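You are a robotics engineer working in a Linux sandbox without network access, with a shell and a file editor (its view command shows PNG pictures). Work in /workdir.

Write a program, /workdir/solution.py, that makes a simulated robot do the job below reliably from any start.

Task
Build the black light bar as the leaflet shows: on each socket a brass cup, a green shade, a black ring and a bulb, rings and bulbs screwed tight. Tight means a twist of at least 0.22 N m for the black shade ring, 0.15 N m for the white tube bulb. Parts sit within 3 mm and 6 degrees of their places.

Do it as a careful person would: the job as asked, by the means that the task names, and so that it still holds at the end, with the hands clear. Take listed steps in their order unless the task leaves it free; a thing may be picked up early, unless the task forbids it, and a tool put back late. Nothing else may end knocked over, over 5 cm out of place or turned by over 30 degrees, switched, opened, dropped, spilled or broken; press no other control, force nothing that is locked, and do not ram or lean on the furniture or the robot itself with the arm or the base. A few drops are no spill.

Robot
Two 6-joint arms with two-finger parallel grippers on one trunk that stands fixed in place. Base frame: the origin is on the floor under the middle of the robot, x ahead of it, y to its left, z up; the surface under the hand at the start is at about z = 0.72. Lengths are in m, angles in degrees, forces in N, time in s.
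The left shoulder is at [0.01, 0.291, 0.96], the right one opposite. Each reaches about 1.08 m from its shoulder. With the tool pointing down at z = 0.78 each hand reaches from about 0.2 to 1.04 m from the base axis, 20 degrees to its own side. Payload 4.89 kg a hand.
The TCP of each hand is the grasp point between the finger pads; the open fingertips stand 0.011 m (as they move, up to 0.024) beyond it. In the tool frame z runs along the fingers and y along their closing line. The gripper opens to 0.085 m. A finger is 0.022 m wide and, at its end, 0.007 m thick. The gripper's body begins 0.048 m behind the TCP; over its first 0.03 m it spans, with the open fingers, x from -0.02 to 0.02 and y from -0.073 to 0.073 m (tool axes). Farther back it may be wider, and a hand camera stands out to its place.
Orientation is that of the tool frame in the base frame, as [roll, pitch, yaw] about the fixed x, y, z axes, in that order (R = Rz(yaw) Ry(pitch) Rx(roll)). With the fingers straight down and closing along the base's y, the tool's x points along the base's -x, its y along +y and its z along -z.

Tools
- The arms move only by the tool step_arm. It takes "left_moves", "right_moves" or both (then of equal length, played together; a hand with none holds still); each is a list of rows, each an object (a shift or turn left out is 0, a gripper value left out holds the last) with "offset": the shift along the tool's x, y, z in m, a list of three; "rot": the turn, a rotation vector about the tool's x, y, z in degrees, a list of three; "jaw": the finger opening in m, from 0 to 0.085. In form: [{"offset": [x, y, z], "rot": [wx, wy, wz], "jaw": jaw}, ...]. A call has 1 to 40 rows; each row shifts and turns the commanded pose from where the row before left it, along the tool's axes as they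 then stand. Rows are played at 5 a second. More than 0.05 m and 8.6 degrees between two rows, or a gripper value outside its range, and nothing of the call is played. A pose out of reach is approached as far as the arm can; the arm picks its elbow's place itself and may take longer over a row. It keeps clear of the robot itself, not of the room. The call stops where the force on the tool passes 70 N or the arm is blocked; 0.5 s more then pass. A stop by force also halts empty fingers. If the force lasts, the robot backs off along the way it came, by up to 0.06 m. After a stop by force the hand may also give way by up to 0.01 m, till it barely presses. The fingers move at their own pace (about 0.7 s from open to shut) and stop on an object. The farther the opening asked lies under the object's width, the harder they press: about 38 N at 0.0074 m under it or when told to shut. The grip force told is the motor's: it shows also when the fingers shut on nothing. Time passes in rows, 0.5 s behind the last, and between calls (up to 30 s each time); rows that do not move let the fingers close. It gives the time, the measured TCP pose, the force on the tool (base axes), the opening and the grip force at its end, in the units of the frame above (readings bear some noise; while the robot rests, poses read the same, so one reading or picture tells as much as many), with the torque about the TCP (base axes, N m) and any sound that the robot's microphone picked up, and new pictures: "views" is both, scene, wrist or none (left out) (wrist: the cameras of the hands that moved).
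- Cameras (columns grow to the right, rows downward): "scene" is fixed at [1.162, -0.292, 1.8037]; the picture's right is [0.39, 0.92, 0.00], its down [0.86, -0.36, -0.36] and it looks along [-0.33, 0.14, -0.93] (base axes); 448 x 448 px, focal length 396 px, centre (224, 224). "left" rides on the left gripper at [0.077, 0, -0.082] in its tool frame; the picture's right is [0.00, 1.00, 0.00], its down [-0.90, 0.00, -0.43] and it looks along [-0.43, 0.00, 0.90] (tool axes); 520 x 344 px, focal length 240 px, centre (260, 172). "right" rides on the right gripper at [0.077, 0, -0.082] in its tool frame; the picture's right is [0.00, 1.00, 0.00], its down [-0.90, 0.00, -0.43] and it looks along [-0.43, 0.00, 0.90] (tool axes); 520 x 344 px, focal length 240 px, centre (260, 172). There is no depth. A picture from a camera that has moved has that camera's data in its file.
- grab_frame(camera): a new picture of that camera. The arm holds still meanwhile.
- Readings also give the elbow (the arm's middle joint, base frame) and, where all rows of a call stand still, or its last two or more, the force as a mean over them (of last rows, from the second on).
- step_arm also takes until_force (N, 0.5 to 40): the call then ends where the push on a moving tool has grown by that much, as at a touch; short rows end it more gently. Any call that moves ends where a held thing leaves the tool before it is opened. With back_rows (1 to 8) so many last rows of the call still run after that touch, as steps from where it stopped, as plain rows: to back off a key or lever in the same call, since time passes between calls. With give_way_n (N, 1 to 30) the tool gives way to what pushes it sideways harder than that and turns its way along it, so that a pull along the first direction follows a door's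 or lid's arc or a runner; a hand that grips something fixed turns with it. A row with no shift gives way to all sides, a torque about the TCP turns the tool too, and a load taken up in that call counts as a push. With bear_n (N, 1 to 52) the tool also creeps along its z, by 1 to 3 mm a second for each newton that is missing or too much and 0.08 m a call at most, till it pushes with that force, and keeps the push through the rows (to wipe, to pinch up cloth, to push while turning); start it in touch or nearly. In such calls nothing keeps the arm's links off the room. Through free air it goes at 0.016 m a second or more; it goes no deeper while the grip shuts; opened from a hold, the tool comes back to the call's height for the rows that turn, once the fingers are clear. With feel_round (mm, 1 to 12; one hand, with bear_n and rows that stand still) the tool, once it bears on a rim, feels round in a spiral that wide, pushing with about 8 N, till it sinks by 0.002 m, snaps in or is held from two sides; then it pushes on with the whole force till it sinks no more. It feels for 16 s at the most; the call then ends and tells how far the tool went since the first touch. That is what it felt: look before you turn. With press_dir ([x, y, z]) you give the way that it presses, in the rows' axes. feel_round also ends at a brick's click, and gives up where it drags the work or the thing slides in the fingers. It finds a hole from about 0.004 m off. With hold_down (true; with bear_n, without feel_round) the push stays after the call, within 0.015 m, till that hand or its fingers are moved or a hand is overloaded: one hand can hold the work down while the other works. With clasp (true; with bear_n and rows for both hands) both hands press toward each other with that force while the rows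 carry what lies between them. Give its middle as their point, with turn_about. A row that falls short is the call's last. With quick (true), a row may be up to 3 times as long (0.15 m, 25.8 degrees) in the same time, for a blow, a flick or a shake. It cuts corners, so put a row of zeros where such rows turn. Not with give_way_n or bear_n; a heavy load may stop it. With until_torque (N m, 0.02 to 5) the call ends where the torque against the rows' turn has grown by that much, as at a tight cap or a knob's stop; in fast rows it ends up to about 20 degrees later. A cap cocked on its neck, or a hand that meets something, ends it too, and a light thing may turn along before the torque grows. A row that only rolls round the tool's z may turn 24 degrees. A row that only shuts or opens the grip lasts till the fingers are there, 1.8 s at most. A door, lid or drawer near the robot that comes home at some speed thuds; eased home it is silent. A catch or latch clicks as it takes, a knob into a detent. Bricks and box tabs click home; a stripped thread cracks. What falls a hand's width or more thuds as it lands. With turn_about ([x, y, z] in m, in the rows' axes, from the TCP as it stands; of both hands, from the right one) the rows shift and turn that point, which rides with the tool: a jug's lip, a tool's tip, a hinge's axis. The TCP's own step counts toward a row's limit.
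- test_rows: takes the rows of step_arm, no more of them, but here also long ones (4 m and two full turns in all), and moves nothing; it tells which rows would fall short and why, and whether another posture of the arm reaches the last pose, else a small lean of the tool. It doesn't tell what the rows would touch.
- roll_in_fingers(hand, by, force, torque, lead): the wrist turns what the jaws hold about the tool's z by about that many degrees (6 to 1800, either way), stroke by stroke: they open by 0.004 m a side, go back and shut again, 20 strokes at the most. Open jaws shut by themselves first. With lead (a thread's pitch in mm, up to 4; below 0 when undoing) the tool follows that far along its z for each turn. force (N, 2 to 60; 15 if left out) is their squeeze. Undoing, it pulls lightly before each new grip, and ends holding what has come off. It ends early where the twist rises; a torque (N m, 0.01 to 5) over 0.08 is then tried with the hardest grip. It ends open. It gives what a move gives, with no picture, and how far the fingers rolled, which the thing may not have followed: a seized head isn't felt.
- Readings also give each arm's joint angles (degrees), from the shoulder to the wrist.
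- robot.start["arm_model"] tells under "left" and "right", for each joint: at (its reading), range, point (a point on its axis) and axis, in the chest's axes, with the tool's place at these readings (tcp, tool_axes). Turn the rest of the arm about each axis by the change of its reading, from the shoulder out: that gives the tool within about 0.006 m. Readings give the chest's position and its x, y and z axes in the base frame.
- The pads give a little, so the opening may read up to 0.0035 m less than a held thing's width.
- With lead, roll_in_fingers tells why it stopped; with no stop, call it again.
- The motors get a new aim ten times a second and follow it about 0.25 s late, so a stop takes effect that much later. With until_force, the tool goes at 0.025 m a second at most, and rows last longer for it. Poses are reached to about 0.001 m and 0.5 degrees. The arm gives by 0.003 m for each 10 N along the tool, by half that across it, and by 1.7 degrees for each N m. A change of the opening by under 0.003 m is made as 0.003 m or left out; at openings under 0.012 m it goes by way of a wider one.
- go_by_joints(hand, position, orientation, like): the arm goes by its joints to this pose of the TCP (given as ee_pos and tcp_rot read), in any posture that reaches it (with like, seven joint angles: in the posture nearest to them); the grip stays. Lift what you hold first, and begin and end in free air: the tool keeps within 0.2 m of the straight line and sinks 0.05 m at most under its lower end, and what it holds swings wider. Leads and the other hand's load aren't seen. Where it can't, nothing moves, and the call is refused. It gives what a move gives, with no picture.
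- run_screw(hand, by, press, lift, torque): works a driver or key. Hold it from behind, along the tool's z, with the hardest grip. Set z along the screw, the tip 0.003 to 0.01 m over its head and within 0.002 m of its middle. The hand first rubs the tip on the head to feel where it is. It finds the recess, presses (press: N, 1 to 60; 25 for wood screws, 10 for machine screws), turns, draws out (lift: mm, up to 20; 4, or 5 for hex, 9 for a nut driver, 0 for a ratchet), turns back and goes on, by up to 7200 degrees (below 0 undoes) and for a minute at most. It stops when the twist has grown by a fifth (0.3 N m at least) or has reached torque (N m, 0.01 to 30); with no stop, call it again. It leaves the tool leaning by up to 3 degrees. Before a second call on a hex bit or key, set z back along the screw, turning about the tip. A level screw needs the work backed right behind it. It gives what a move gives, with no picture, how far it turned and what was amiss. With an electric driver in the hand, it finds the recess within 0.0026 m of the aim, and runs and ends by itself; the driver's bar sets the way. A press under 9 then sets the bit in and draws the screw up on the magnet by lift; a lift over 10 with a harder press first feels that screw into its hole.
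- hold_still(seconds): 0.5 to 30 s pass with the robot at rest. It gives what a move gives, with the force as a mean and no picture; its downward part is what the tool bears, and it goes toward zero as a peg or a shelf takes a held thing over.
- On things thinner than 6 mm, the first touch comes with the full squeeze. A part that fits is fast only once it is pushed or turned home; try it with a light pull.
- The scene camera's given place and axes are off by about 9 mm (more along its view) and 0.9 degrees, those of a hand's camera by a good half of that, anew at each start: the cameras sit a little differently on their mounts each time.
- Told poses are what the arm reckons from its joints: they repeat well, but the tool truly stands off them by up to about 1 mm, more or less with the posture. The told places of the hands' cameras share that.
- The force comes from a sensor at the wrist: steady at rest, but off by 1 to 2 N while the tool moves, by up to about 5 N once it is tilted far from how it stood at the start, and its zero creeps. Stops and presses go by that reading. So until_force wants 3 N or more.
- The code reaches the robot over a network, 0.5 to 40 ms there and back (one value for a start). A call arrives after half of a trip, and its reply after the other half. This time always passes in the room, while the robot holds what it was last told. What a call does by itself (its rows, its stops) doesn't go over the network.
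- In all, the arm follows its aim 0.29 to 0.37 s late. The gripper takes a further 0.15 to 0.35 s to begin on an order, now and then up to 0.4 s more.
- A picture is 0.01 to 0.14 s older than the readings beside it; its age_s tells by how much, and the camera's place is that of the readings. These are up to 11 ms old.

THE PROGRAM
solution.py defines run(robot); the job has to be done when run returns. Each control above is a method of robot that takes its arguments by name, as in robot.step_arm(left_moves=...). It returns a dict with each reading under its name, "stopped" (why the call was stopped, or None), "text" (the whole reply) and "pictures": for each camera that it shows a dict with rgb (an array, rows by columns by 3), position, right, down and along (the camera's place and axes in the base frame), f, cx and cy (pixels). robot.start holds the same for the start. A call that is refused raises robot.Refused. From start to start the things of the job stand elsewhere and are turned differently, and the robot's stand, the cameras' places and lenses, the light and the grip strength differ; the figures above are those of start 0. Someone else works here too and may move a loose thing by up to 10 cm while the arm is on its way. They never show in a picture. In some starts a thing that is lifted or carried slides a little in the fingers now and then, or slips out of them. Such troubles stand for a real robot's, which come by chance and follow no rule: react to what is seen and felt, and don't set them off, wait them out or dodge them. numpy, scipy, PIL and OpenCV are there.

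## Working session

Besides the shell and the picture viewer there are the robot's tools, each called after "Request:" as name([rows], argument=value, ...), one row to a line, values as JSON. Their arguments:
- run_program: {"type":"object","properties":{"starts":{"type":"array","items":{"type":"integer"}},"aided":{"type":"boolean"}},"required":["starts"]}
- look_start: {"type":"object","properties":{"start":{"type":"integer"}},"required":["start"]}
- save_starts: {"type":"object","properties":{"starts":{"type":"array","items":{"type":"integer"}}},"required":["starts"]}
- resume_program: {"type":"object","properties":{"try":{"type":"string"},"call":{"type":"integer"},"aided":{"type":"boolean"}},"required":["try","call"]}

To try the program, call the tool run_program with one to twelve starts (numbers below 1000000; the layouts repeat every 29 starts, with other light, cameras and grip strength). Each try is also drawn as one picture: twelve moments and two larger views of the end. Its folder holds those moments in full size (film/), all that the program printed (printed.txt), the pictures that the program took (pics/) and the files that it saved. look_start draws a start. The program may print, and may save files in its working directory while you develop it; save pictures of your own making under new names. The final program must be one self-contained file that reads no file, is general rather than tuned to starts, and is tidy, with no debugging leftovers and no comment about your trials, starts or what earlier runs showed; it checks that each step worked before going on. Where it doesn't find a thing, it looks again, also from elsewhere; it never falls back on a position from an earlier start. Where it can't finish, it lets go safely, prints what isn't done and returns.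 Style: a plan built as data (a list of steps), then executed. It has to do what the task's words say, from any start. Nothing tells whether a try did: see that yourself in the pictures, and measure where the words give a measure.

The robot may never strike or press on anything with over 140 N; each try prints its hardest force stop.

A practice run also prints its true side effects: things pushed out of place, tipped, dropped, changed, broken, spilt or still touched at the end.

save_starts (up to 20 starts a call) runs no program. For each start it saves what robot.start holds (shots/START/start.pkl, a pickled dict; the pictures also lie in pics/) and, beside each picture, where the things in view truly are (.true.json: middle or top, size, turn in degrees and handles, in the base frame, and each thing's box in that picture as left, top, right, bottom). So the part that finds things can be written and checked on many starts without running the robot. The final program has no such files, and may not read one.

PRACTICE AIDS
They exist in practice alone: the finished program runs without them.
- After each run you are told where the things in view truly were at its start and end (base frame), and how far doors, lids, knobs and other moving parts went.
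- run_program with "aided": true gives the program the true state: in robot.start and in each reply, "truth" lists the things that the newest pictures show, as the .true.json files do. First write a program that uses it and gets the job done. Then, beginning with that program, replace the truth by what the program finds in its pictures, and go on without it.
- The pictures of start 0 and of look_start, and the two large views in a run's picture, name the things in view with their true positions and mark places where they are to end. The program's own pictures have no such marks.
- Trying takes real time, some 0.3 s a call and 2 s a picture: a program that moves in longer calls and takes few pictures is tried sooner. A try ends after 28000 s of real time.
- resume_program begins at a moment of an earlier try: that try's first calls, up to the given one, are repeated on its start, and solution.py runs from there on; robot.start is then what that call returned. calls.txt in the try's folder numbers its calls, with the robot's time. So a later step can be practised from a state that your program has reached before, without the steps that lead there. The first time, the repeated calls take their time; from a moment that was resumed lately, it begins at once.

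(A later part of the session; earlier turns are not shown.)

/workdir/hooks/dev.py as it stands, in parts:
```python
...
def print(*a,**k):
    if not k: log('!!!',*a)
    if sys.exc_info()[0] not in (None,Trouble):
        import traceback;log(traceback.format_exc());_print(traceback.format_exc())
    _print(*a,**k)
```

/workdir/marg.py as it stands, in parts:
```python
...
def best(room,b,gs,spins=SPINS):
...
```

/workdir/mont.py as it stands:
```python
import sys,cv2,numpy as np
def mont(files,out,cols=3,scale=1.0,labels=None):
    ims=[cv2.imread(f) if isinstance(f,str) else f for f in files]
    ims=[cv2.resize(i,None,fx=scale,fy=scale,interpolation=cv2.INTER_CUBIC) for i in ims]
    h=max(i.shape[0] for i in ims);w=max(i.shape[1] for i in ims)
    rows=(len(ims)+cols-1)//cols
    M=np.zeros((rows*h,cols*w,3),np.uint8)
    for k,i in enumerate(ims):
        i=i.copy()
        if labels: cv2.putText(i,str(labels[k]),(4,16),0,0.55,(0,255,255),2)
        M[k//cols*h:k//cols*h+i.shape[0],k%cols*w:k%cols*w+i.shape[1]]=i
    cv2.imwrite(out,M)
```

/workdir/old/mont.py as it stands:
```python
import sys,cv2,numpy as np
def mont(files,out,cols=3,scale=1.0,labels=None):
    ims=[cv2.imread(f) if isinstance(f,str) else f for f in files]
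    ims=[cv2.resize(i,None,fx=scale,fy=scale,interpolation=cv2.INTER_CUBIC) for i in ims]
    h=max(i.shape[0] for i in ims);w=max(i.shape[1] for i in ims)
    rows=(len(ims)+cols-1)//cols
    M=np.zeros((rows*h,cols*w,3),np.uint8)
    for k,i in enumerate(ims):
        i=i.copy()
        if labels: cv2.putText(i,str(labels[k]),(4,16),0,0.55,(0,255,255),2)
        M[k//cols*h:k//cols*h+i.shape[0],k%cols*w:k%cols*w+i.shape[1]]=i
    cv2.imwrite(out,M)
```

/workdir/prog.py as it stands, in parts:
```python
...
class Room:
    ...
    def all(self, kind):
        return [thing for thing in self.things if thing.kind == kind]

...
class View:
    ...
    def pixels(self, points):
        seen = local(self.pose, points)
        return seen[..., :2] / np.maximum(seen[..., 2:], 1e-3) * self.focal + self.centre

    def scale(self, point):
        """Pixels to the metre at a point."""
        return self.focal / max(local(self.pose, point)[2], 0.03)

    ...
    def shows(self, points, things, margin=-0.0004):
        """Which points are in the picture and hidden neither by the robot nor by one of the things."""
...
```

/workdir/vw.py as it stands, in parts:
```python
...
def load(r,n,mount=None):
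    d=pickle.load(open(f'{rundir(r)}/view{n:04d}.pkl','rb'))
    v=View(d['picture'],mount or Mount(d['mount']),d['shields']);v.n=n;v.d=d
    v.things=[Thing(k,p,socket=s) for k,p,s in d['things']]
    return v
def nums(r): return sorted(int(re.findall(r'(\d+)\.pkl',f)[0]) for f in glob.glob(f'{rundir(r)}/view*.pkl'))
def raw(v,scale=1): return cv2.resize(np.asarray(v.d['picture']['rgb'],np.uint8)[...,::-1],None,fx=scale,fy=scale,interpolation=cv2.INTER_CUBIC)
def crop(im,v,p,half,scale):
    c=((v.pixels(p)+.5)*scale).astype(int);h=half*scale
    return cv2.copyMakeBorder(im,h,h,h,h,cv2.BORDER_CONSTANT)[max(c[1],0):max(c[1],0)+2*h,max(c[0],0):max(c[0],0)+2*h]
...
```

Request:
run_program(starts=[329,322,323,324,325,328,330,332,333,336,340,343], aided=true)

```text
start 329: the program ran to its end; ended at 1051 s after 266 calls; force stops 0; side effects: none; picture: runs/041_start329/film.png
truly, at the start (base frame, m): brass socket cup middle [0.727, -0.386, 0.733], turned 133.0 degrees; green enamel shade middle [0.739, -0.268, 0.742], turned 90.0 degrees; brass socket cup middle [0.972, -0.542, 0.733], turned 87.0 degrees; green enamel shade middle [0.713, -0.122, 0.742], turned 88.0 degrees; brass socket cup middle [0.815, -0.526, 0.733], turned -26.0 degrees; green enamel shade middle [0.76, 0.049, 0.742], turned 103.0 degrees; black shade ring middle [0.562, -0.49, 0.728], turned 23.0 degrees; white tube bulb middle [0.932, 0.274, 0.742], turned 98.0 degrees; black shade ring middle [0.951, -0.394, 0.728], turned 101.0 degrees; white tube bulb middle [1.007, 0.033, 0.742], turned -171.0 degrees; black shade ring middle [1.005, -0.11, 0.728], turned -62.0 degrees; white tube bulb middle [0.704, 0.245, 0.742], turned -103.0 degrees; leaflet middle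 [0.519, -0.107, 0.853], turned 90.0 degrees; bulb block middle [0.83, 0.19, 0.732], turned 90.0 degrees
truly, at the end (base frame, m): brass socket cup middle [0.933, -0.342, 0.746], turned -115.0 degrees; green enamel shade middle [0.739, -0.268, 0.742], turned 90.0 degrees; brass socket cup middle [0.972, -0.542, 0.733], turned 87.0 degrees; green enamel shade middle [0.713, -0.122, 0.742], turned 88.0 degrees; brass socket cup middle [0.815, -0.526, 0.733], turned -26.0 degrees; green enamel shade middle [0.76, 0.049, 0.742], turned 103.0 degrees; black shade ring middle [0.562, -0.49, 0.728], turned 23.0 degrees; white tube bulb middle [0.932, 0.274, 0.742], turned 98.0 degrees; black shade ring middle [0.963, -0.428, 0.728], turned 92.0 degrees; white tube bulb middle [1.007, 0.033, 0.742], turned -171.0 degrees; black shade ring middle [1.005, -0.11, 0.728], turned -62.0 degrees; white tube bulb middle [0.704, 0.245, 0.742], turned -103.0 degrees
Trouble with 'put on the first cup': the cup slipped out of the right hand.
Trouble with 'put on the first cup': the cup slipped out of the right hand.
Trouble with 'put on the first cup': a cup is not where it was thought to be.
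Trouble with 'put on the first cup': a cup is not where it was thought to be.
Not done: put on the first cup; put on the second cup; put on the third cup; move the parts that the shades would shut in; put on the first shade; put on the second shade; put on the third shade; put on the first ring; screw the first ring tight; put on the second ring; screw the second ring tight; put on the third ring; screw the third ring tight; put on the first bulb; screw the first bulb tight; put on the second bulb; screw the second bulb tight; put on the third bulb; screw the third bulb tight; move the hands clear.

start 322: the program ran to its end; ended at 1983 s after 475 calls; force stops 0; side effects: none; picture: runs/041_start322/film.png
truly, at the start (base frame, m): brass socket cup middle [0.698, -0.383, 0.733], turned 91.0 degrees; green enamel shade middle [0.71, -0.267, 0.742], turned -6.0 degrees; brass socket cup middle [0.89, -0.4, 0.733], turned 99.0 degrees; green enamel shade middle [0.663, -0.109, 0.742], turned 94.0 degrees; brass socket cup middle [0.568, -0.415, 0.733], turned -105.0 degrees; green enamel shade middle [0.699, 0.038, 0.742], turned 90.0 degrees; black shade ring middle [0.918, -0.505, 0.728], turned -72.0 degrees; white tube bulb middle [0.923, 0.294, 0.742], turned 81.0 degrees; black shade ring middle [0.7, -0.497, 0.728], turned -4.0 degrees; white tube bulb middle [0.807, 0.164, 0.775], turned 95.0 degrees; black shade ring middle [0.787, -0.438, 0.728], turned 156.0 degrees; white tube bulb middle [0.759, 0.333, 0.742], turned 152.0 degrees; leaflet middle [0.468, -0.152, 0.853], turned 90.0 degrees; bulb block middle [0.807, 0.164, 0.732], turned 95.0 degrees
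truly, at the end (base frame, m): green enamel shade middle [0.846, -0.109, 0.793], turned 5.0 degrees; brass socket cup middle [0.845, -0.259, 0.758], turned 107.0 degrees; green enamel shade middle [0.845, -0.26, 0.793], turned 79.0 degrees; brass socket cup middle [0.847, 0.041, 0.758], turned 65.0 degrees; green enamel shade middle [0.846, 0.04, 0.793], turned 93.0 degrees; black shade ring middle [0.847, 0.04, 0.782], turned 35.0 degrees; white tube bulb middle [0.846, -0.26, 0.824], turned 124.0 degrees; black shade ring middle [0.846, -0.11, 0.782], turned 75.0 degrees; white tube bulb middle [0.846, -0.11, 0.824], turned 85.0 degrees; black shade ring middle [0.846, -0.26, 0.782], turned -178.0 degrees; white tube bulb middle [0.847, 0.04, 0.824], turned 142.0 degrees; leaflet middle [0.468, -0.152, 0.853], turned 90.0 degrees; walnut cup peg middle [0.666, 0.46, 0.759], turned 90.0 degrees
Trouble with 'put on the third cup': the cup slipped out of the right hand.
Trouble with 'put on the second shade': the shade slipped out of the right hand.
Trouble with 'put on the second shade': the shade slipped out of the right hand.
Trouble with 'put on the second shade': the shade slipped out of the right hand.
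Trouble with 'put on the third ring': the ring slipped out of the right hand.
The light bar is built.

start 323: the program ran to its end; ended at 1206 s after 301 calls; force stops 0; side effects: none; picture: runs/041_start323/film.png
truly, at the start (base frame, m): brass socket cup middle [0.585, -0.496, 0.733], turned -121.0 degrees; green enamel shade middle [0.709, -0.307, 0.742], turned 97.0 degrees; brass socket cup middle [0.725, -0.441, 0.733], turned -58.0 degrees; green enamel shade middle [0.663, -0.151, 0.742], turned -93.0 degrees; brass socket cup middle [0.963, -0.403, 0.733], turned -41.0 degrees; green enamel shade middle [0.665, 0.006, 0.742], turned 98.0 degrees; black shade ring middle [0.708, -0.591, 0.728], turned -176.0 degrees; white tube bulb middle [0.974, 0.071, 0.742], turned 36.0 degrees; black shade ring middle [0.839, -0.599, 0.728], turned -173.0 degrees; white tube bulb middle [0.905, 0.218, 0.742], turned -126.0 degrees; black shade ring middle [0.866, -0.513, 0.728], turned 54.0 degrees; white tube bulb middle [0.655, 0.21, 0.742], turned -89.0 degrees; leaflet middle [0.474, -0.168, 0.853], turned 90.0 degrees; bulb block middle [0.78, 0.14, 0.732], turned 90.0 degrees; black light bar middle [0.85, -0.16, 0.757], turned 90.0 degrees
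truly, at the end (base frame, m): brass socket cup middle [0.85, -0.309, 0.758], turned -98.0 degrees; green enamel shade middle [0.707, -0.306, 0.742], turned 97.0 degrees; brass socket cup middle [0.7, -0.312, 0.736], turned -58.0 degrees; green enamel shade middle [0.663, -0.151, 0.742], turned -93.0 degrees; brass socket cup middle [0.85, -0.011, 0.758], turned -17.0 degrees; green enamel shade middle [0.665, 0.006, 0.742], turned 98.0 degrees; black shade ring middle [0.708, -0.591, 0.728], turned -176.0 degrees; white tube bulb middle [0.974, 0.071, 0.742], turned 36.0 degrees; black shade ring middle [0.839, -0.599, 0.728], turned -173.0 degrees; white tube bulb middle [0.905, 0.218, 0.742], turned -126.0 degrees; black shade ring middle [0.866, -0.513, 0.728], turned 54.0 degrees; white tube bulb middle [0.655, 0.21, 0.742], turned -89.0 degrees; leaflet middle [0.474, -0.168, 0.853], turned 90.0 degrees; walnut cup peg middle [0.666, 0.465, 0.759], turned 90.0 degrees; walnut cup peg middle [0.666, 0.41, 0.759], turned 90.0 degrees; walnut cup peg middle [0.666, 0.52, 0.759], turned 90.0 degrees
Trouble with 'put on the first cup': the cup slipped out of the right hand.
Trouble with 'put on the third cup': the cup slipped out of the right hand.
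Trouble with 'put on the third cup': a cup is nowhere to be seen.
Trouble with 'put on the third cup': a cup is nowhere to be seen.
Trouble with 'put on the third cup': a cup is not where it was thought to be.
Not done: put on the third cup; move the parts that the shades would shut in; put on the first shade; put on the second shade; put on the third shade; put on the first ring; screw the first ring tight; put on the second ring; screw the second ring tight; put on the third ring; screw the third ring tight; put on the first bulb; screw the first bulb tight; put on the second bulb; screw the second bulb tight; put on the third bulb; screw the third bulb tight; move the hands clear.

start 324: the program ran to its end; ended at 1996 s after 465 calls; force stops 0; side effects: none; picture: runs/041_start324/film.png
truly, at the start (base frame, m): brass socket cup middle [0.654, -0.52, 0.733], turned -144.0 degrees; green enamel shade middle [0.662, -0.388, 0.742], turned 82.0 degrees; brass socket cup middle [0.912, -0.402, 0.733], turned 113.0 degrees; green enamel shade middle [0.667, -0.132, 0.742], turned 94.0 degrees; brass socket cup middle [0.912, -0.503, 0.733], turned -27.0 degrees; green enamel shade middle [0.657, 0.045, 0.742], turned 90.0 degrees; black shade ring middle [0.814, -0.409, 0.728], turned 38.0 degrees; white tube bulb middle [0.734, 0.289, 0.742], turned 76.0 degrees; black shade ring middle [0.912, -0.297, 0.728], turned 105.0 degrees; white tube bulb middle [0.864, 0.299, 0.742], turned 162.0 degrees; black shade ring middle [0.755, -0.52, 0.728], turned -63.0 degrees; white tube bulb middle [0.533, 0.134, 0.742], turned -23.0 degrees; bulb block middle [0.73, 0.19, 0.732], turned 90.0 degrees; leaflet middle [0.456, -0.187, 0.853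], turned 84.0 degrees; black light bar middle [0.8, -0.11, 0.757], turned 90.0 degrees
truly, at the end (base frame, m): brass socket cup middle [0.8, 0.04, 0.758], turned -28.0 degrees; green enamel shade middle [0.799, -0.259, 0.793], turned 94.0 degrees; brass socket cup middle [0.799, -0.26, 0.758], turned 120.0 degrees; green enamel shade middle [0.8, 0.041, 0.793], turned 106.0 degrees; brass socket cup middle [0.798, -0.11, 0.758], turned 73.0 degrees; green enamel shade middle [0.799, -0.109, 0.793], turned 94.0 degrees; black shade ring middle [0.799, -0.11, 0.782], turned -13.0 degrees; white tube bulb middle [0.799, -0.26, 0.824], turned 123.0 degrees; black shade ring middle [0.799, -0.26, 0.782], turned -41.0 degrees; white tube bulb middle [0.799, -0.11, 0.824], turned 129.0 degrees; black shade ring middle [0.799, 0.04, 0.782], turned 35.0 degrees; white tube bulb middle [0.799, 0.04, 0.824], turned 140.0 degrees; leaflet middle [0.456, -0.187, 0.853], turned 84.0 degrees; walnut cup peg middle [0.616, 0.46, 0.759], turned 90.0 degrees; walnut cup peg middle [0.616, 0.515, 0.759], turned 90.0 degrees; walnut cup peg middle [0.616, 0.57, 0.759], turned 90.0 degrees
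Trouble with 'put on the third shade': the shade slipped out of the right hand.
Trouble with 'put on the third shade': the shade slipped out of the right hand.
Trouble with 'put on the first ring': the ring slipped out of the right hand.
Trouble with 'put on the first ring': the ring slipped out of the right hand.
The light bar is built.

start 325: the program ran to its end; ended at 515 s after 152 calls; force stops 0; side effects: none; picture: runs/041_start325/film.png
truly, at the start (base frame, m): brass socket cup middle [0.579, 0.45, 0.733], turned -20.0 degrees; green enamel shade middle [0.66, 0.272, 0.742], turned -90.0 degrees; brass socket cup middle [0.45, 0.407, 0.733], turned -23.0 degrees; green enamel shade middle [0.691, 0.128, 0.742], turned -89.0 degrees; brass socket cup middle [0.414, 0.529, 0.733], turned 177.0 degrees; green enamel shade middle [0.657, -0.031, 0.742], turned -163.0 degrees; black shade ring middle [0.581, 0.543, 0.728], turned 57.0 degrees; white tube bulb middle [0.398, 0.025, 0.742], turned 63.0 degrees; black shade ring middle [0.812, 0.357, 0.728], turned 88.0 degrees; white tube bulb middle [0.506, -0.299, 0.742], turned 113.0 degrees; black shade ring middle [0.78, 0.446, 0.728], turned -100.0 degrees; white tube bulb middle [0.395, -0.098, 0.742], turned 8.0 degrees; black light bar middle [0.5, 0.11, 0.757], turned -90.0 degrees; bulb block middle [0.57, -0.19, 0.732], turned -90.0 degrees; leaflet middle [0.87, 0.043, 0.853], turned -90.0 degrees
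truly, at the end (base frame, m): brass socket cup middle [0.579, 0.45, 0.733], turned -20.0 degrees; green enamel shade middle [0.66, 0.272, 0.742], turned -90.0 degrees; brass socket cup middle [0.461, 0.392, 0.733], turned -77.0 degrees; green enamel shade middle [0.691, 0.128, 0.742], turned -89.0 degrees; brass socket cup middle [0.414, 0.529, 0.733], turned 177.0 degrees; green enamel shade middle [0.657, -0.031, 0.742], turned -163.0 degrees; black shade ring middle [0.581, 0.543, 0.728], turned 57.0 degrees; white tube bulb middle [0.398, 0.025, 0.742], turned 63.0 degrees; black shade ring middle [0.812, 0.357, 0.728], turned 88.0 degrees; white tube bulb middle [0.506, -0.299, 0.742], turned 113.0 degrees; black shade ring middle [0.78, 0.446, 0.728], turned -100.0 degrees; white tube bulb middle [0.395, -0.098, 0.742], turned 8.0 degrees; short notched divider middle [0.485, -0.435, 0.748], turned -90.0 degrees; short notched divider middle [0.485, -0.475, 0.748], turned -90.0 degrees; long plain divider middle [0.485, -0.515, 0.748], turned -90.0 degrees; long notched divider middle [0.485, -0.555, 0.748], turned -90.0 degrees
Trouble with 'put on the first cup': the cup slipped out of the left hand.
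Trouble with 'put on the first cup': the fingers found 40 mm where the cup should be.
Trouble with 'put on the first cup': the cup slipped out of the left hand.
Trouble with 'put on the first cup': the cup slipped out of the left hand.
Not done: put on the first cup; put on the second cup; put on the third cup; move the parts that the shades would shut in; put on the first shade; put on the second shade; put on the third shade; put on the first ring; screw the first ring tight; put on the second ring; screw the second ring tight; put on the third ring; screw the third ring tight; put on the first bulb; screw the first bulb tight; put on the second bulb; screw the second bulb tight; put on the third bulb; screw the third bulb tight; move the hands clear.

start 328: the program ran to its end; ended at 1934 s after 449 calls; force stops 0; side effects: none; picture: runs/041_start328/film.png
truly, at the start (base frame, m): brass socket cup middle [0.593, -0.383, 0.733], turned 169.0 degrees; green enamel shade middle [0.7, -0.263, 0.742], turned 98.0 degrees; brass socket cup middle [0.958, -0.216, 0.733], turned -137.0 degrees; green enamel shade middle [0.674, -0.108, 0.742], turned -95.0 degrees; brass socket cup middle [0.746, -0.435, 0.733], turned 160.0 degrees; green enamel shade middle [0.698, 0.046, 0.742], turned 89.0 degrees; black shade ring middle [0.828, -0.543, 0.728], turned 91.0 degrees; white tube bulb middle [0.607, 0.197, 0.742], turned -15.0 degrees; black shade ring middle [0.567, -0.475, 0.728], turned 109.0 degrees; white tube bulb middle [0.796, 0.259, 0.742], turned -86.0 degrees; black shade ring middle [0.897, -0.408, 0.728], turned 141.0 degrees; white tube bulb middle [0.948, 0.264, 0.742], turned -2.0 degrees; leaflet middle [0.472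, -0.123, 0.853], turned 89.0 degrees; bulb block middle [0.78, 0.19, 0.732], turned 90.0 degrees; black light bar middle [0.85, -0.11, 0.757], turned 90.0 degrees
truly, at the end (base frame, m): brass socket cup middle [0.846, -0.258, 0.758], turned 161.0 degrees; green enamel shade middle [0.846, -0.108, 0.793], turned 119.0 degrees; green enamel shade middle [0.845, 0.041, 0.793], turned -91.0 degrees; green enamel shade middle [0.846, -0.258, 0.793], turned 61.0 degrees; black shade ring middle [0.847, 0.041, 0.782], turned -167.0 degrees; white tube bulb middle [0.846, -0.259, 0.824], turned 129.0 degrees; black shade ring middle [0.847, -0.109, 0.782], turned -180.0 degrees; white tube bulb middle [0.847, -0.109, 0.824], turned 72.0 degrees; black shade ring middle [0.846, -0.259, 0.782], turned 152.0 degrees; white tube bulb middle [0.847, 0.041, 0.824], turned 122.0 degrees; walnut cup peg middle [0.666, 0.46, 0.759], turned 90.0 degrees; walnut cup peg middle [0.666, 0.515, 0.759], turned 90.0 degrees; leaflet middle [0.472, -0.123, 0.853], turned 89.0 degrees
Trouble with 'put on the first shade': the shade slipped out of the left hand.
Trouble with 'put on the third ring': the ring slipped out of the right hand.
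Trouble with 'put on the third bulb': the bulb slipped out of the left hand.
Trouble with 'put on the third bulb': the bulb slipped out of the left hand.
The light bar is built.

start 330: the program ran to its end; ended at 1390 s after 426 calls; force stops 0; side effects: none; picture: runs/041_start330/film.png
truly, at the start (base frame, m): brass socket cup middle [0.504, 0.551, 0.733], turned 90.0 degrees; green enamel shade middle [0.674, 0.265, 0.742], turned -84.0 degrees; brass socket cup middle [0.538, 0.419, 0.733], turned 53.0 degrees; green enamel shade middle [0.643, 0.109, 0.742], turned -86.0 degrees; brass socket cup middle [0.642, 0.451, 0.733], turned -122.0 degrees; green enamel shade middle [0.645, -0.054, 0.742], turned -88.0 degrees; black shade ring middle [0.743, 0.436, 0.728], turned -169.0 degrees; white tube bulb middle [0.414, -0.227, 0.742], turned -23.0 degrees; black shade ring middle [0.383, 0.273, 0.728], turned 122.0 degrees; white tube bulb middle [0.709, -0.256, 0.742], turned 126.0 degrees; black shade ring middle [0.424, 0.381, 0.728], turned -102.0 degrees; white tube bulb middle [0.667, -0.177, 0.775], turned -83.0 degrees; black light bar middle [0.5, 0.11, 0.757], turned -90.0 degrees; bulb block middle [0.582, -0.188, 0.732], turned -83.0 degrees; leaflet middle [0.868, 0.131, 0.853], turned -92.0 degrees
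truly, at the end (base frame, m): brass socket cup middle [0.499, -0.039, 0.758], turned -10.0 degrees; green enamel shade middle [0.499, 0.261, 0.793], turned -88.0 degrees; green enamel shade middle [0.576, 0.1, 0.757], turned -29.0 degrees; brass socket cup middle [0.499, 0.11, 0.758], turned 57.0 degrees; green enamel shade middle [0.499, -0.039, 0.793], turned -94.0 degrees; black shade ring middle [0.743, 0.436, 0.728], turned -169.0 degrees; white tube bulb middle [0.414, -0.227, 0.742], turned -23.0 degrees; black shade ring middle [0.383, 0.273, 0.728], turned 122.0 degrees; white tube bulb middle [0.709, -0.256, 0.742], turned 126.0 degrees; black shade ring middle [0.424, 0.381, 0.728], turned -102.0 degrees; white tube bulb middle [0.667, -0.177, 0.775], turned -83.0 degrees; short notched divider middle [0.485, -0.435, 0.748], turned -90.0 degrees; short notched divider middle [0.485, -0.475, 0.748], turned -90.0 degrees; long plain divider middle [0.485, -0.515, 0.748], turned -90.0 degrees; long notched divider middle [0.485, -0.555, 0.748], turned -90.0 degrees; divider rack middle [0.485, -0.515, 0.73], turned -90.0 degrees
Trouble with 'put on the second cup': the cup slipped out of the left hand.
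Trouble with 'put on the second cup': the cup slipped out of the left hand.
Trouble with 'put on the third shade': the shade slipped out of the right hand.
Trouble with 'put on the third shade': a shade is nowhere to be seen.
Trouble with 'put on the third shade': a shade is nowhere to be seen.
Trouble with 'put on the third shade': a shade is nowhere to be seen.
Not done: put on the third shade; put on the first ring; screw the first ring tight; put on the second ring; screw the second ring tight; put on the third ring; screw the third ring tight; put on the first bulb; screw the first bulb tight; put on the second bulb; screw the second bulb tight; put on the third bulb; screw the third bulb tight; move the hands clear.

start 332: the program ran to its end; ended at 1990 s after 460 calls; force stops 0; side effects: none; picture: runs/041_start332/film.png
truly, at the start (base frame, m): brass socket cup middle [0.749, -0.609, 0.733], turned 81.0 degrees; green enamel shade middle [0.681, -0.377, 0.742], turned 16.0 degrees; brass socket cup middle [0.956, -0.601, 0.733], turned 172.0 degrees; green enamel shade middle [0.696, -0.206, 0.742], turned -10.0 degrees; brass socket cup middle [0.961, -0.503, 0.733], turned -115.0 degrees; green enamel shade middle [0.703, -0.049, 0.742], turned 87.0 degrees; black shade ring middle [0.664, -0.574, 0.728], turned 99.0 degrees; white tube bulb middle [0.924, 0.194, 0.742], turned 170.0 degrees; black shade ring middle [0.843, -0.492, 0.728], turned -21.0 degrees; white tube bulb middle [0.525, 0.104, 0.742], turned -153.0 degrees; black shade ring middle [0.861, -0.581, 0.728], turned 92.0 degrees; white tube bulb middle [0.795, 0.18, 0.742], turned -56.0 degrees; bulb block middle [0.78, 0.09, 0.732], turned 90.0 degrees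; leaflet middle [0.479, -0.237, 0.853], turned 90.0 degrees; walnut cup peg middle [0.666, 0.36, 0.759], turned 90.0 degrees; walnut cup peg middle [0.714, 0.36, 0.759], turned 90.0 degrees
truly, at the end (base frame, m): green enamel shade middle [0.848, -0.36, 0.793], turned 19.0 degrees; green enamel shade middle [0.848, -0.21, 0.793], turned -16.0 degrees; brass socket cup middle [0.847, -0.361, 0.758], turned -70.0 degrees; green enamel shade middle [0.847, -0.061, 0.793], turned 82.0 degrees; black shade ring middle [0.848, -0.21, 0.782], turned 157.0 degrees; white tube bulb middle [0.848, -0.36, 0.824], turned 165.0 degrees; black shade ring middle [0.848, -0.06, 0.782], turned -77.0 degrees; white tube bulb middle [0.848, -0.21, 0.824], turned 163.0 degrees; black shade ring middle [0.848, -0.36, 0.782], turned 133.0 degrees; white tube bulb middle [0.848, -0.06, 0.824], turned 171.0 degrees; leaflet middle [0.479, -0.237, 0.853], turned 90.0 degrees; walnut cup peg middle [0.666, 0.47, 0.759], turned 90.0 degrees; walnut cup peg middle [0.666, 0.415, 0.759], turned 90.0 degrees; walnut cup peg middle [0.666, 0.36, 0.759], turned 90.0 degrees
Trouble with 'put on the first cup': the cup slipped out of the right hand.
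Trouble with 'put on the first shade': the shade slipped out of the right hand.
Trouble with 'put on the second ring': the ring slipped out of the right hand.
The light bar is built.

start 333: the program ran to its end; ended at 1465 s after 428 calls; force stops 0; side effects: none; picture: runs/041_start333/film.png
truly, at the start (base frame, m): brass socket cup middle [0.685, -0.433, 0.733], turned 81.0 degrees; green enamel shade middle [0.634, -0.272, 0.742], turned 95.0 degrees; brass socket cup middle [0.844, -0.528, 0.733], turned -136.0 degrees; green enamel shade middle [0.657, -0.114, 0.742], turned 101.0 degrees; brass socket cup middle [0.878, -0.41, 0.733], turned 157.0 degrees; green enamel shade middle [0.649, 0.05, 0.742], turned 92.0 degrees; black shade ring middle [0.548, -0.522, 0.728], turned 114.0 degrees; white tube bulb middle [0.552, 0.253, 0.742], turned 97.0 degrees; black shade ring middle [0.77, -0.432, 0.728], turned -103.0 degrees; white tube bulb middle [0.892, 0.191, 0.742], turned 140.0 degrees; black shade ring middle [0.897, -0.19, 0.728], turned -3.0 degrees; white tube bulb middle [0.705, 0.331, 0.742], turned 77.0 degrees; leaflet middle [0.438, -0.092, 0.853], turned 94.0 degrees; bulb block middle [0.73, 0.19, 0.732], turned 90.0 degrees; black light bar middle [0.8, -0.11, 0.757], turned 90.0 degrees
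truly, at the end (base frame, m): brass socket cup middle [0.8, 0.04, 0.758], turned 157.0 degrees; green enamel shade middle [0.634, -0.272, 0.742], turned 95.0 degrees; brass socket cup middle [0.801, -0.111, 0.758], turned -40.0 degrees; green enamel shade middle [0.654, -0.116, 0.742], turned 102.0 degrees; brass socket cup middle [0.799, -0.261, 0.758], turned 156.0 degrees; green enamel shade middle [0.747, -0.031, 0.768], turned 86.0 degrees; black shade ring middle [0.548, -0.522, 0.728], turned 114.0 degrees; white tube bulb middle [0.552, 0.253, 0.742], turned 97.0 degrees; black shade ring middle [0.77, -0.432, 0.728], turned -103.0 degrees; white tube bulb middle [0.892, 0.191, 0.742], turned 140.0 degrees; black shade ring middle [0.897, -0.19, 0.728], turned -3.0 degrees; white tube bulb middle [0.705, 0.331, 0.742], turned 77.0 degrees; walnut cup peg middle [0.616, 0.46, 0.759], turned 90.0 degrees; walnut cup peg middle [0.616, 0.515, 0.759], turned 90.0 degrees; walnut cup peg middle [0.616, 0.57, 0.759], turned 90.0 degrees; walnut cup peg middle [0.664, 0.46, 0.759], turned 90.0 degrees
Trouble with 'put on the first cup': the cup slipped out of the right hand.
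Trouble with 'put on the second cup': the cup slipped out of the right hand.
Trouble with 'put on the first shade': the shade slipped out of the right hand.
Trouble with 'put on the first shade': a shade is nowhere to be seen.
Trouble with 'put on the first shade': a shade is nowhere to be seen.
Trouble with 'put on the first shade': a shade is nowhere to be seen.
Not done: put on the first shade; put on the second shade; put on the third shade; put on the first ring; screw the first ring tight; put on the second ring; screw the second ring tight; put on the third ring; screw the third ring tight; put on the first bulb; screw the first bulb tight; put on the second bulb; screw the second bulb tight; put on the third bulb; screw the third bulb tight; move the hands clear.

start 336: the program ran to its end; ended at 1284 s after 306 calls; force stops 0; side effects: none; picture: runs/041_start336/film.png
truly, at the start (base frame, m): brass socket cup middle [0.976, -0.204, 0.733], turned -120.0 degrees; green enamel shade middle [0.696, -0.261, 0.742], turned 88.0 degrees; brass socket cup middle [0.961, -0.359, 0.733], turned 93.0 degrees; green enamel shade middle [0.695, -0.097, 0.742], turned 92.0 degrees; brass socket cup middle [0.868, -0.435, 0.733], turned -159.0 degrees; green enamel shade middle [0.696, 0.059, 0.742], turned 92.0 degrees; black shade ring middle [0.574, -0.323, 0.728], turned 117.0 degrees; white tube bulb middle [0.864, 0.296, 0.742], turned 53.0 degrees; black shade ring middle [0.696, -0.401, 0.728], turned 63.0 degrees; white tube bulb middle [0.814, 0.178, 0.775], turned 94.0 degrees; black shade ring middle [0.7, -0.509, 0.728], turned -110.0 degrees; white tube bulb middle [0.705, 0.314, 0.742], turned 67.0 degrees; leaflet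 middle [0.492, -0.055, 0.853], turned 86.0 degrees; bulb block middle [0.814, 0.178, 0.732], turned 94.0 degrees; walnut cup peg middle [0.666, 0.46, 0.759], turned 90.0 degrees; walnut cup peg middle [0.714, 0.46, 0.759], turned 90.0 degrees
truly, at the end (base frame, m): brass socket cup middle [0.984, -0.206, 0.733], turned -119.0 degrees; green enamel shade middle [0.696, -0.261, 0.742], turned 88.0 degrees; brass socket cup middle [0.92, -0.19, 0.746], turned 97.0 degrees; green enamel shade middle [0.695, -0.097, 0.742], turned 92.0 degrees; brass socket cup middle [0.868, -0.435, 0.733], turned -159.0 degrees; green enamel shade middle [0.696, 0.059, 0.742], turned 92.0 degrees; black shade ring middle [0.574, -0.323, 0.728], turned 117.0 degrees; white tube bulb middle [0.864, 0.296, 0.742], turned 53.0 degrees; black shade ring middle [0.696, -0.401, 0.728], turned 63.0 degrees; white tube bulb middle [0.814, 0.178, 0.775], turned 94.0 degrees; black shade ring middle [0.7, -0.509, 0.728], turned -110.0 degrees; white tube bulb middle [0.705, 0.314, 0.742], turned 67.0 degrees; walnut cup peg middle [0.666, 0.46, 0.759], turned 90.0 degrees; walnut cup peg middle [0.666, 0.515, 0.759], turned 90.0 degrees; walnut cup peg middle [0.666, 0.57, 0.759], turned 90.0 degrees
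Trouble with 'put on the first cup': the cup slipped out of the right hand.
Trouble with 'put on the first cup': a cup is not where it was thought to be.
Trouble with 'put on the first cup': a cup is nowhere to be seen.
Trouble with 'put on the first cup': a cup is nowhere to be seen.
Not done: put on the first cup; put on the second cup; put on the third cup; move the parts that the shades would shut in; put on the first shade; put on the second shade; put on the third shade; put on the first ring; screw the first ring tight; put on the second ring; screw the second ring tight; put on the third ring; screw the third ring tight; put on the first bulb; screw the first bulb tight; put on the second bulb; screw the second bulb tight; put on the third bulb; screw the third bulb tight; move the hands clear.

start 340: the program ran to its end; ended at 1387 s after 415 calls; force stops 0; side effects: none; picture: runs/041_start340/film.png
truly, at the start (base frame, m): brass socket cup middle [0.644, -0.379, 0.733], turned -35.0 degrees; green enamel shade middle [0.659, -0.257, 0.742], turned 94.0 degrees; brass socket cup middle [0.465, -0.443, 0.733], turned -30.0 degrees; green enamel shade middle [0.627, -0.08, 0.742], turned 91.0 degrees; brass socket cup middle [0.86, -0.39, 0.733], turned 63.0 degrees; green enamel shade middle [0.645, 0.074, 0.742], turned 177.0 degrees; black shade ring middle [0.768, -0.381, 0.728], turned -66.0 degrees; white tube bulb middle [0.897, 0.182, 0.742], turned -167.0 degrees; black shade ring middle [0.602, -0.51, 0.728], turned 5.0 degrees; white tube bulb middle [0.698, 0.253, 0.742], turned -119.0 degrees; black shade ring middle [0.888, -0.49, 0.728], turned -82.0 degrees; white tube bulb middle [0.909, 0.046, 0.742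], turned -90.0 degrees; bulb block middle [0.73, 0.19, 0.732], turned 90.0 degrees; leaflet middle [0.43, -0.106, 0.853], turned 88.0 degrees; walnut cup peg middle [0.616, 0.46, 0.759], turned 90.0 degrees; walnut cup peg middle [0.664, 0.46, 0.759], turned 90.0 degrees
truly, at the end (base frame, m): brass socket cup middle [0.801, -0.26, 0.758], turned 4.0 degrees; green enamel shade middle [0.728, -0.238, 0.758], turned 101.0 degrees; green enamel shade middle [0.8, -0.11, 0.793], turned 86.0 degrees; brass socket cup middle [0.799, 0.04, 0.758], turned 103.0 degrees; green enamel shade middle [0.8, 0.04, 0.793], turned -172.0 degrees; black shade ring middle [0.768, -0.381, 0.728], turned -66.0 degrees; white tube bulb middle [0.897, 0.182, 0.742], turned -167.0 degrees; black shade ring middle [0.602, -0.51, 0.728], turned 5.0 degrees; white tube bulb middle [0.698, 0.253, 0.742], turned -119.0 degrees; black shade ring middle [0.888, -0.49, 0.728], turned -82.0 degrees; white tube bulb middle [0.909, 0.046, 0.742], turned -90.0 degrees; walnut cup peg middle [0.616, 0.46, 0.759], turned 90.0 degrees; walnut cup peg middle [0.616, 0.515, 0.759], turned 90.0 degrees; walnut cup peg middle [0.616, 0.57, 0.759], turned 90.0 degrees; walnut cup peg middle [0.664, 0.46, 0.759], turned 90.0 degrees; walnut cup peg middle [0.664, 0.515, 0.759], turned 90.0 degrees
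Trouble with 'put on the first cup': the cup slipped out of the right hand.
Trouble with 'put on the second cup': the hand met something on the way down to the cup.
Trouble with 'put on the third shade': the shade slipped out of the right hand.
Trouble with 'put on the third shade': a shade is nowhere to be seen.
Trouble with 'put on the third shade': a shade is nowhere to be seen.
Trouble with 'put on the third shade': a shade is nowhere to be seen.
Not done: put on the third shade; put on the first ring; screw the first ring tight; put on the second ring; screw the second ring tight; put on the third ring; screw the third ring tight; put on the first bulb; screw the first bulb tight; put on the second bulb; screw the second bulb tight; put on the third bulb; screw the third bulb tight; move the hands clear.

start 343: the program ran to its end; ended at 1829 s after 428 calls; force stops 0; side effects: none; picture: runs/041_start343/film.png
truly, at the start (base frame, m): brass socket cup middle [0.83, -0.371, 0.733], turned 171.0 degrees; green enamel shade middle [0.646, -0.279, 0.742], turned -15.0 degrees; brass socket cup middle [0.712, -0.546, 0.733], turned 142.0 degrees; green enamel shade middle [0.658, -0.105, 0.742], turned 95.0 degrees; brass socket cup middle [0.913, -0.182, 0.733], turned -11.0 degrees; green enamel shade middle [0.654, 0.045, 0.742], turned 90.0 degrees; black shade ring middle [0.627, -0.422, 0.728], turned -89.0 degrees; white tube bulb middle [0.876, 0.23, 0.742], turned 168.0 degrees; black shade ring middle [0.908, -0.521, 0.728], turned -176.0 degrees; white tube bulb middle [0.777, 0.324, 0.742], turned 87.0 degrees; black shade ring middle [0.915, -0.44, 0.728], turned -12.0 degrees; white tube bulb middle [0.507, 0.183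, 0.742], turned 149.0 degrees; bulb block middle [0.73, 0.19, 0.732], turned 90.0 degrees; walnut cup peg middle [0.664, 0.46, 0.759], turned 90.0 degrees; short notched divider middle [0.815, 0.435, 0.748], turned 90.0 degrees; walnut cup peg middle [0.616, 0.46, 0.759], turned 90.0 degrees
truly, at the end (base frame, m): brass socket cup middle [0.798, -0.11, 0.758], turned 117.0 degrees; green enamel shade middle [0.797, -0.26, 0.793], turned -9.0 degrees; brass socket cup middle [0.796, -0.26, 0.758], turned -127.0 degrees; green enamel shade middle [0.799, 0.039, 0.793], turned 112.0 degrees; brass socket cup middle [0.798, 0.039, 0.758], turned 3.0 degrees; green enamel shade middle [0.797, -0.11, 0.793], turned 61.0 degrees; black shade ring middle [0.798, -0.11, 0.782], turned -80.0 degrees; white tube bulb middle [0.797, -0.26, 0.824], turned 123.0 degrees; black shade ring middle [0.799, 0.04, 0.782], turned -77.0 degrees; white tube bulb middle [0.798, -0.11, 0.824], turned 115.0 degrees; black shade ring middle [0.797, -0.26, 0.782], turned 46.0 degrees; white tube bulb middle [0.799, 0.04, 0.824], turned 142.0 degrees; leaflet middle [0.435, -0.222, 0.853], turned 89.0 degrees; walnut cup peg middle [0.616, 0.46, 0.759], turned 90.0 degrees; walnut cup peg middle [0.616, 0.515, 0.759], turned 90.0 degrees; walnut cup peg middle [0.616, 0.57, 0.759], turned 90.0 degrees
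Trouble with 'put on the first cup': the cup slipped out of the right hand.
Trouble with 'put on the second cup': the cup slipped out of the right hand.
Trouble with 'put on the first shade': the shade slipped out of the right hand.
Trouble with 'put on the second shade': the shade slipped out of the right hand.
The light bar is built.
```

```bash
cd /workdir; grep -h "LANDED" runs/041_*/log.txt | wc -l; for d in runs/041_*; do grep -h "LANDED" $d/log.txt | python3 -c "
import sys,ast,re
for l in sys.stdin:
    k=l.split('LANDED ')[1].split()[0];d=ast.literal_eval(l[l.index('{'):])
    z={'cup':(.733,.758),'shade':(.742,.793),'ring':(.728,.782),'bulb':(.742,.775,.824,.823)}[k]
    odd=[(c,t) for c,t in d.items() if min(abs(c[2]-x) for x in z)>.0015 or (t>3 and k!='bulb')]
    print('$d'[-3:],l.split()[0],k,len(d),odd)
"; done
```

```text
32
322 [111 cup 3 []
322 [174 shade 3 []
322 [233 shade 3 []
322 [342 ring 3 []
323 [82 cup 3 [((0.829, -0.402, 0.747), 90)]
323 [140 cup 3 [((0.7, -0.312, 0.736), 180)]
324 [160 shade 3 []
324 [190 shade 3 []
324 [237 ring 3 []
324 [269 ring 3 []
325 [142 cup 3 []
328 [132 shade 3 []
328 [260 ring 3 []
328 [391 bulb 3 []
328 [422 bulb 3 []
329 [81 cup 3 []
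329 [111 cup 3 [((0.933, -0.342, 0.746), 145)]
330 [101 cup 3 []
330 [130 cup 3 []
330 [227 shade 3 [((0.576, 0.1, 0.757), 25)]
332 [108 cup 3 []
332 [280 ring 3 []
333 [80 cup 3 []
333 [124 cup 3 []
333 [187 shade 3 [((0.747, -0.031, 0.768), 26)]
336 [81 cup 3 [((0.92, -0.19, 0.746), 37)]
340 [81 cup 3 []
340 [216 shade 3 [((0.728, -0.238, 0.758), 28)]
343 [82 cup 3 []
343 [126 cup 3 []
343 [185 shade 3 []
343 [230 shade 3 []
```

```bash
cd /workdir && cat > landed.py <<'E'
from vw import *
CASES=[('41_323',82,(0.829,-0.402,0.747)),('41_323',140,(0.7,-0.312,0.736)),('41_329',111,(0.933,-0.342,0.746)),('41_336',81,(0.92,-0.19,0.746)),('41_330',227,(0.576,0.1,0.757)),('41_333',187,(0.747,-0.031,0.768)),('41_340',216,(0.728,-0.238,0.758))]
if __name__=='__main__':
  ims=[]
  for r,n,p in CASES:
    p=np.array(p);best=[]
    for k in nums(r):
        if n-22<k<n+40:
            v=load(r,k)
            if v.shows(p[None],[])[0] and (v.pixels(p)>40).all() and (v.pixels(p)<(480,300)).all(): best.append((v.scale(p),k,v))
    best.sort(key=lambda x:-x[0])
    for s,k,v in best[:2]: ims.append(cv2.resize(crop(raw(v,2),v,p,int(s*.11),2),(340,340),interpolation=cv2.INTER_CUBIC));print(r,k,round(s))
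  mont(ims,'v/a.png',5)
E
OMP_NUM_THREADS=1 python3 landed.py | paste -sd' '; grep -h "seating cup" runs/041_start323/log.txt | cut -c1-120
```

```text
41_323 97 1401 41_323 91 1241 41_323 144 884 41_323 162 862 41_329 129 898 41_329 127 879 41_336 94 1056 41_336 90 907 41_330 232 1044 41_330 229 835 41_333 204 1109 41_333 192 1100 41_340 229 1108 41_340 218 1067
[97 357s/678]     seating cup 2 0.79 0.0250 [ 0.5 -0.5 -0. ] tilt 4/0
[112 398s/705]     seating cup 0 0.84 0.0258 [-0.5  0.   0.7] tilt 5/0
[142 522s/982]     seating cup 1 0.26 0.0230 [ -0.1 148.5  -2. ] tilt 1/0
[144 530s/992]     seating cup 1 0.21 0.0229 [  0.2 148.8  -2.1] tilt 0/0
[203 793s/1415]     seating cup 1 0.25 0.0239 [ -0.2 148.7  -1.1] tilt 1/0
[205 802s/1425]     seating cup 1 0.22 0.0232 [  0.  148.8  -1.8] tilt 1/0
[262 1048s/1724]     seating cup 1 0.27 0.0237 [ -0.2 148.7  -1.3] tilt 1/0
[264 1057s/1727]     seating cup 1 0.24 0.0229 [  0.2 149.   -2.1] tilt 1/0
```

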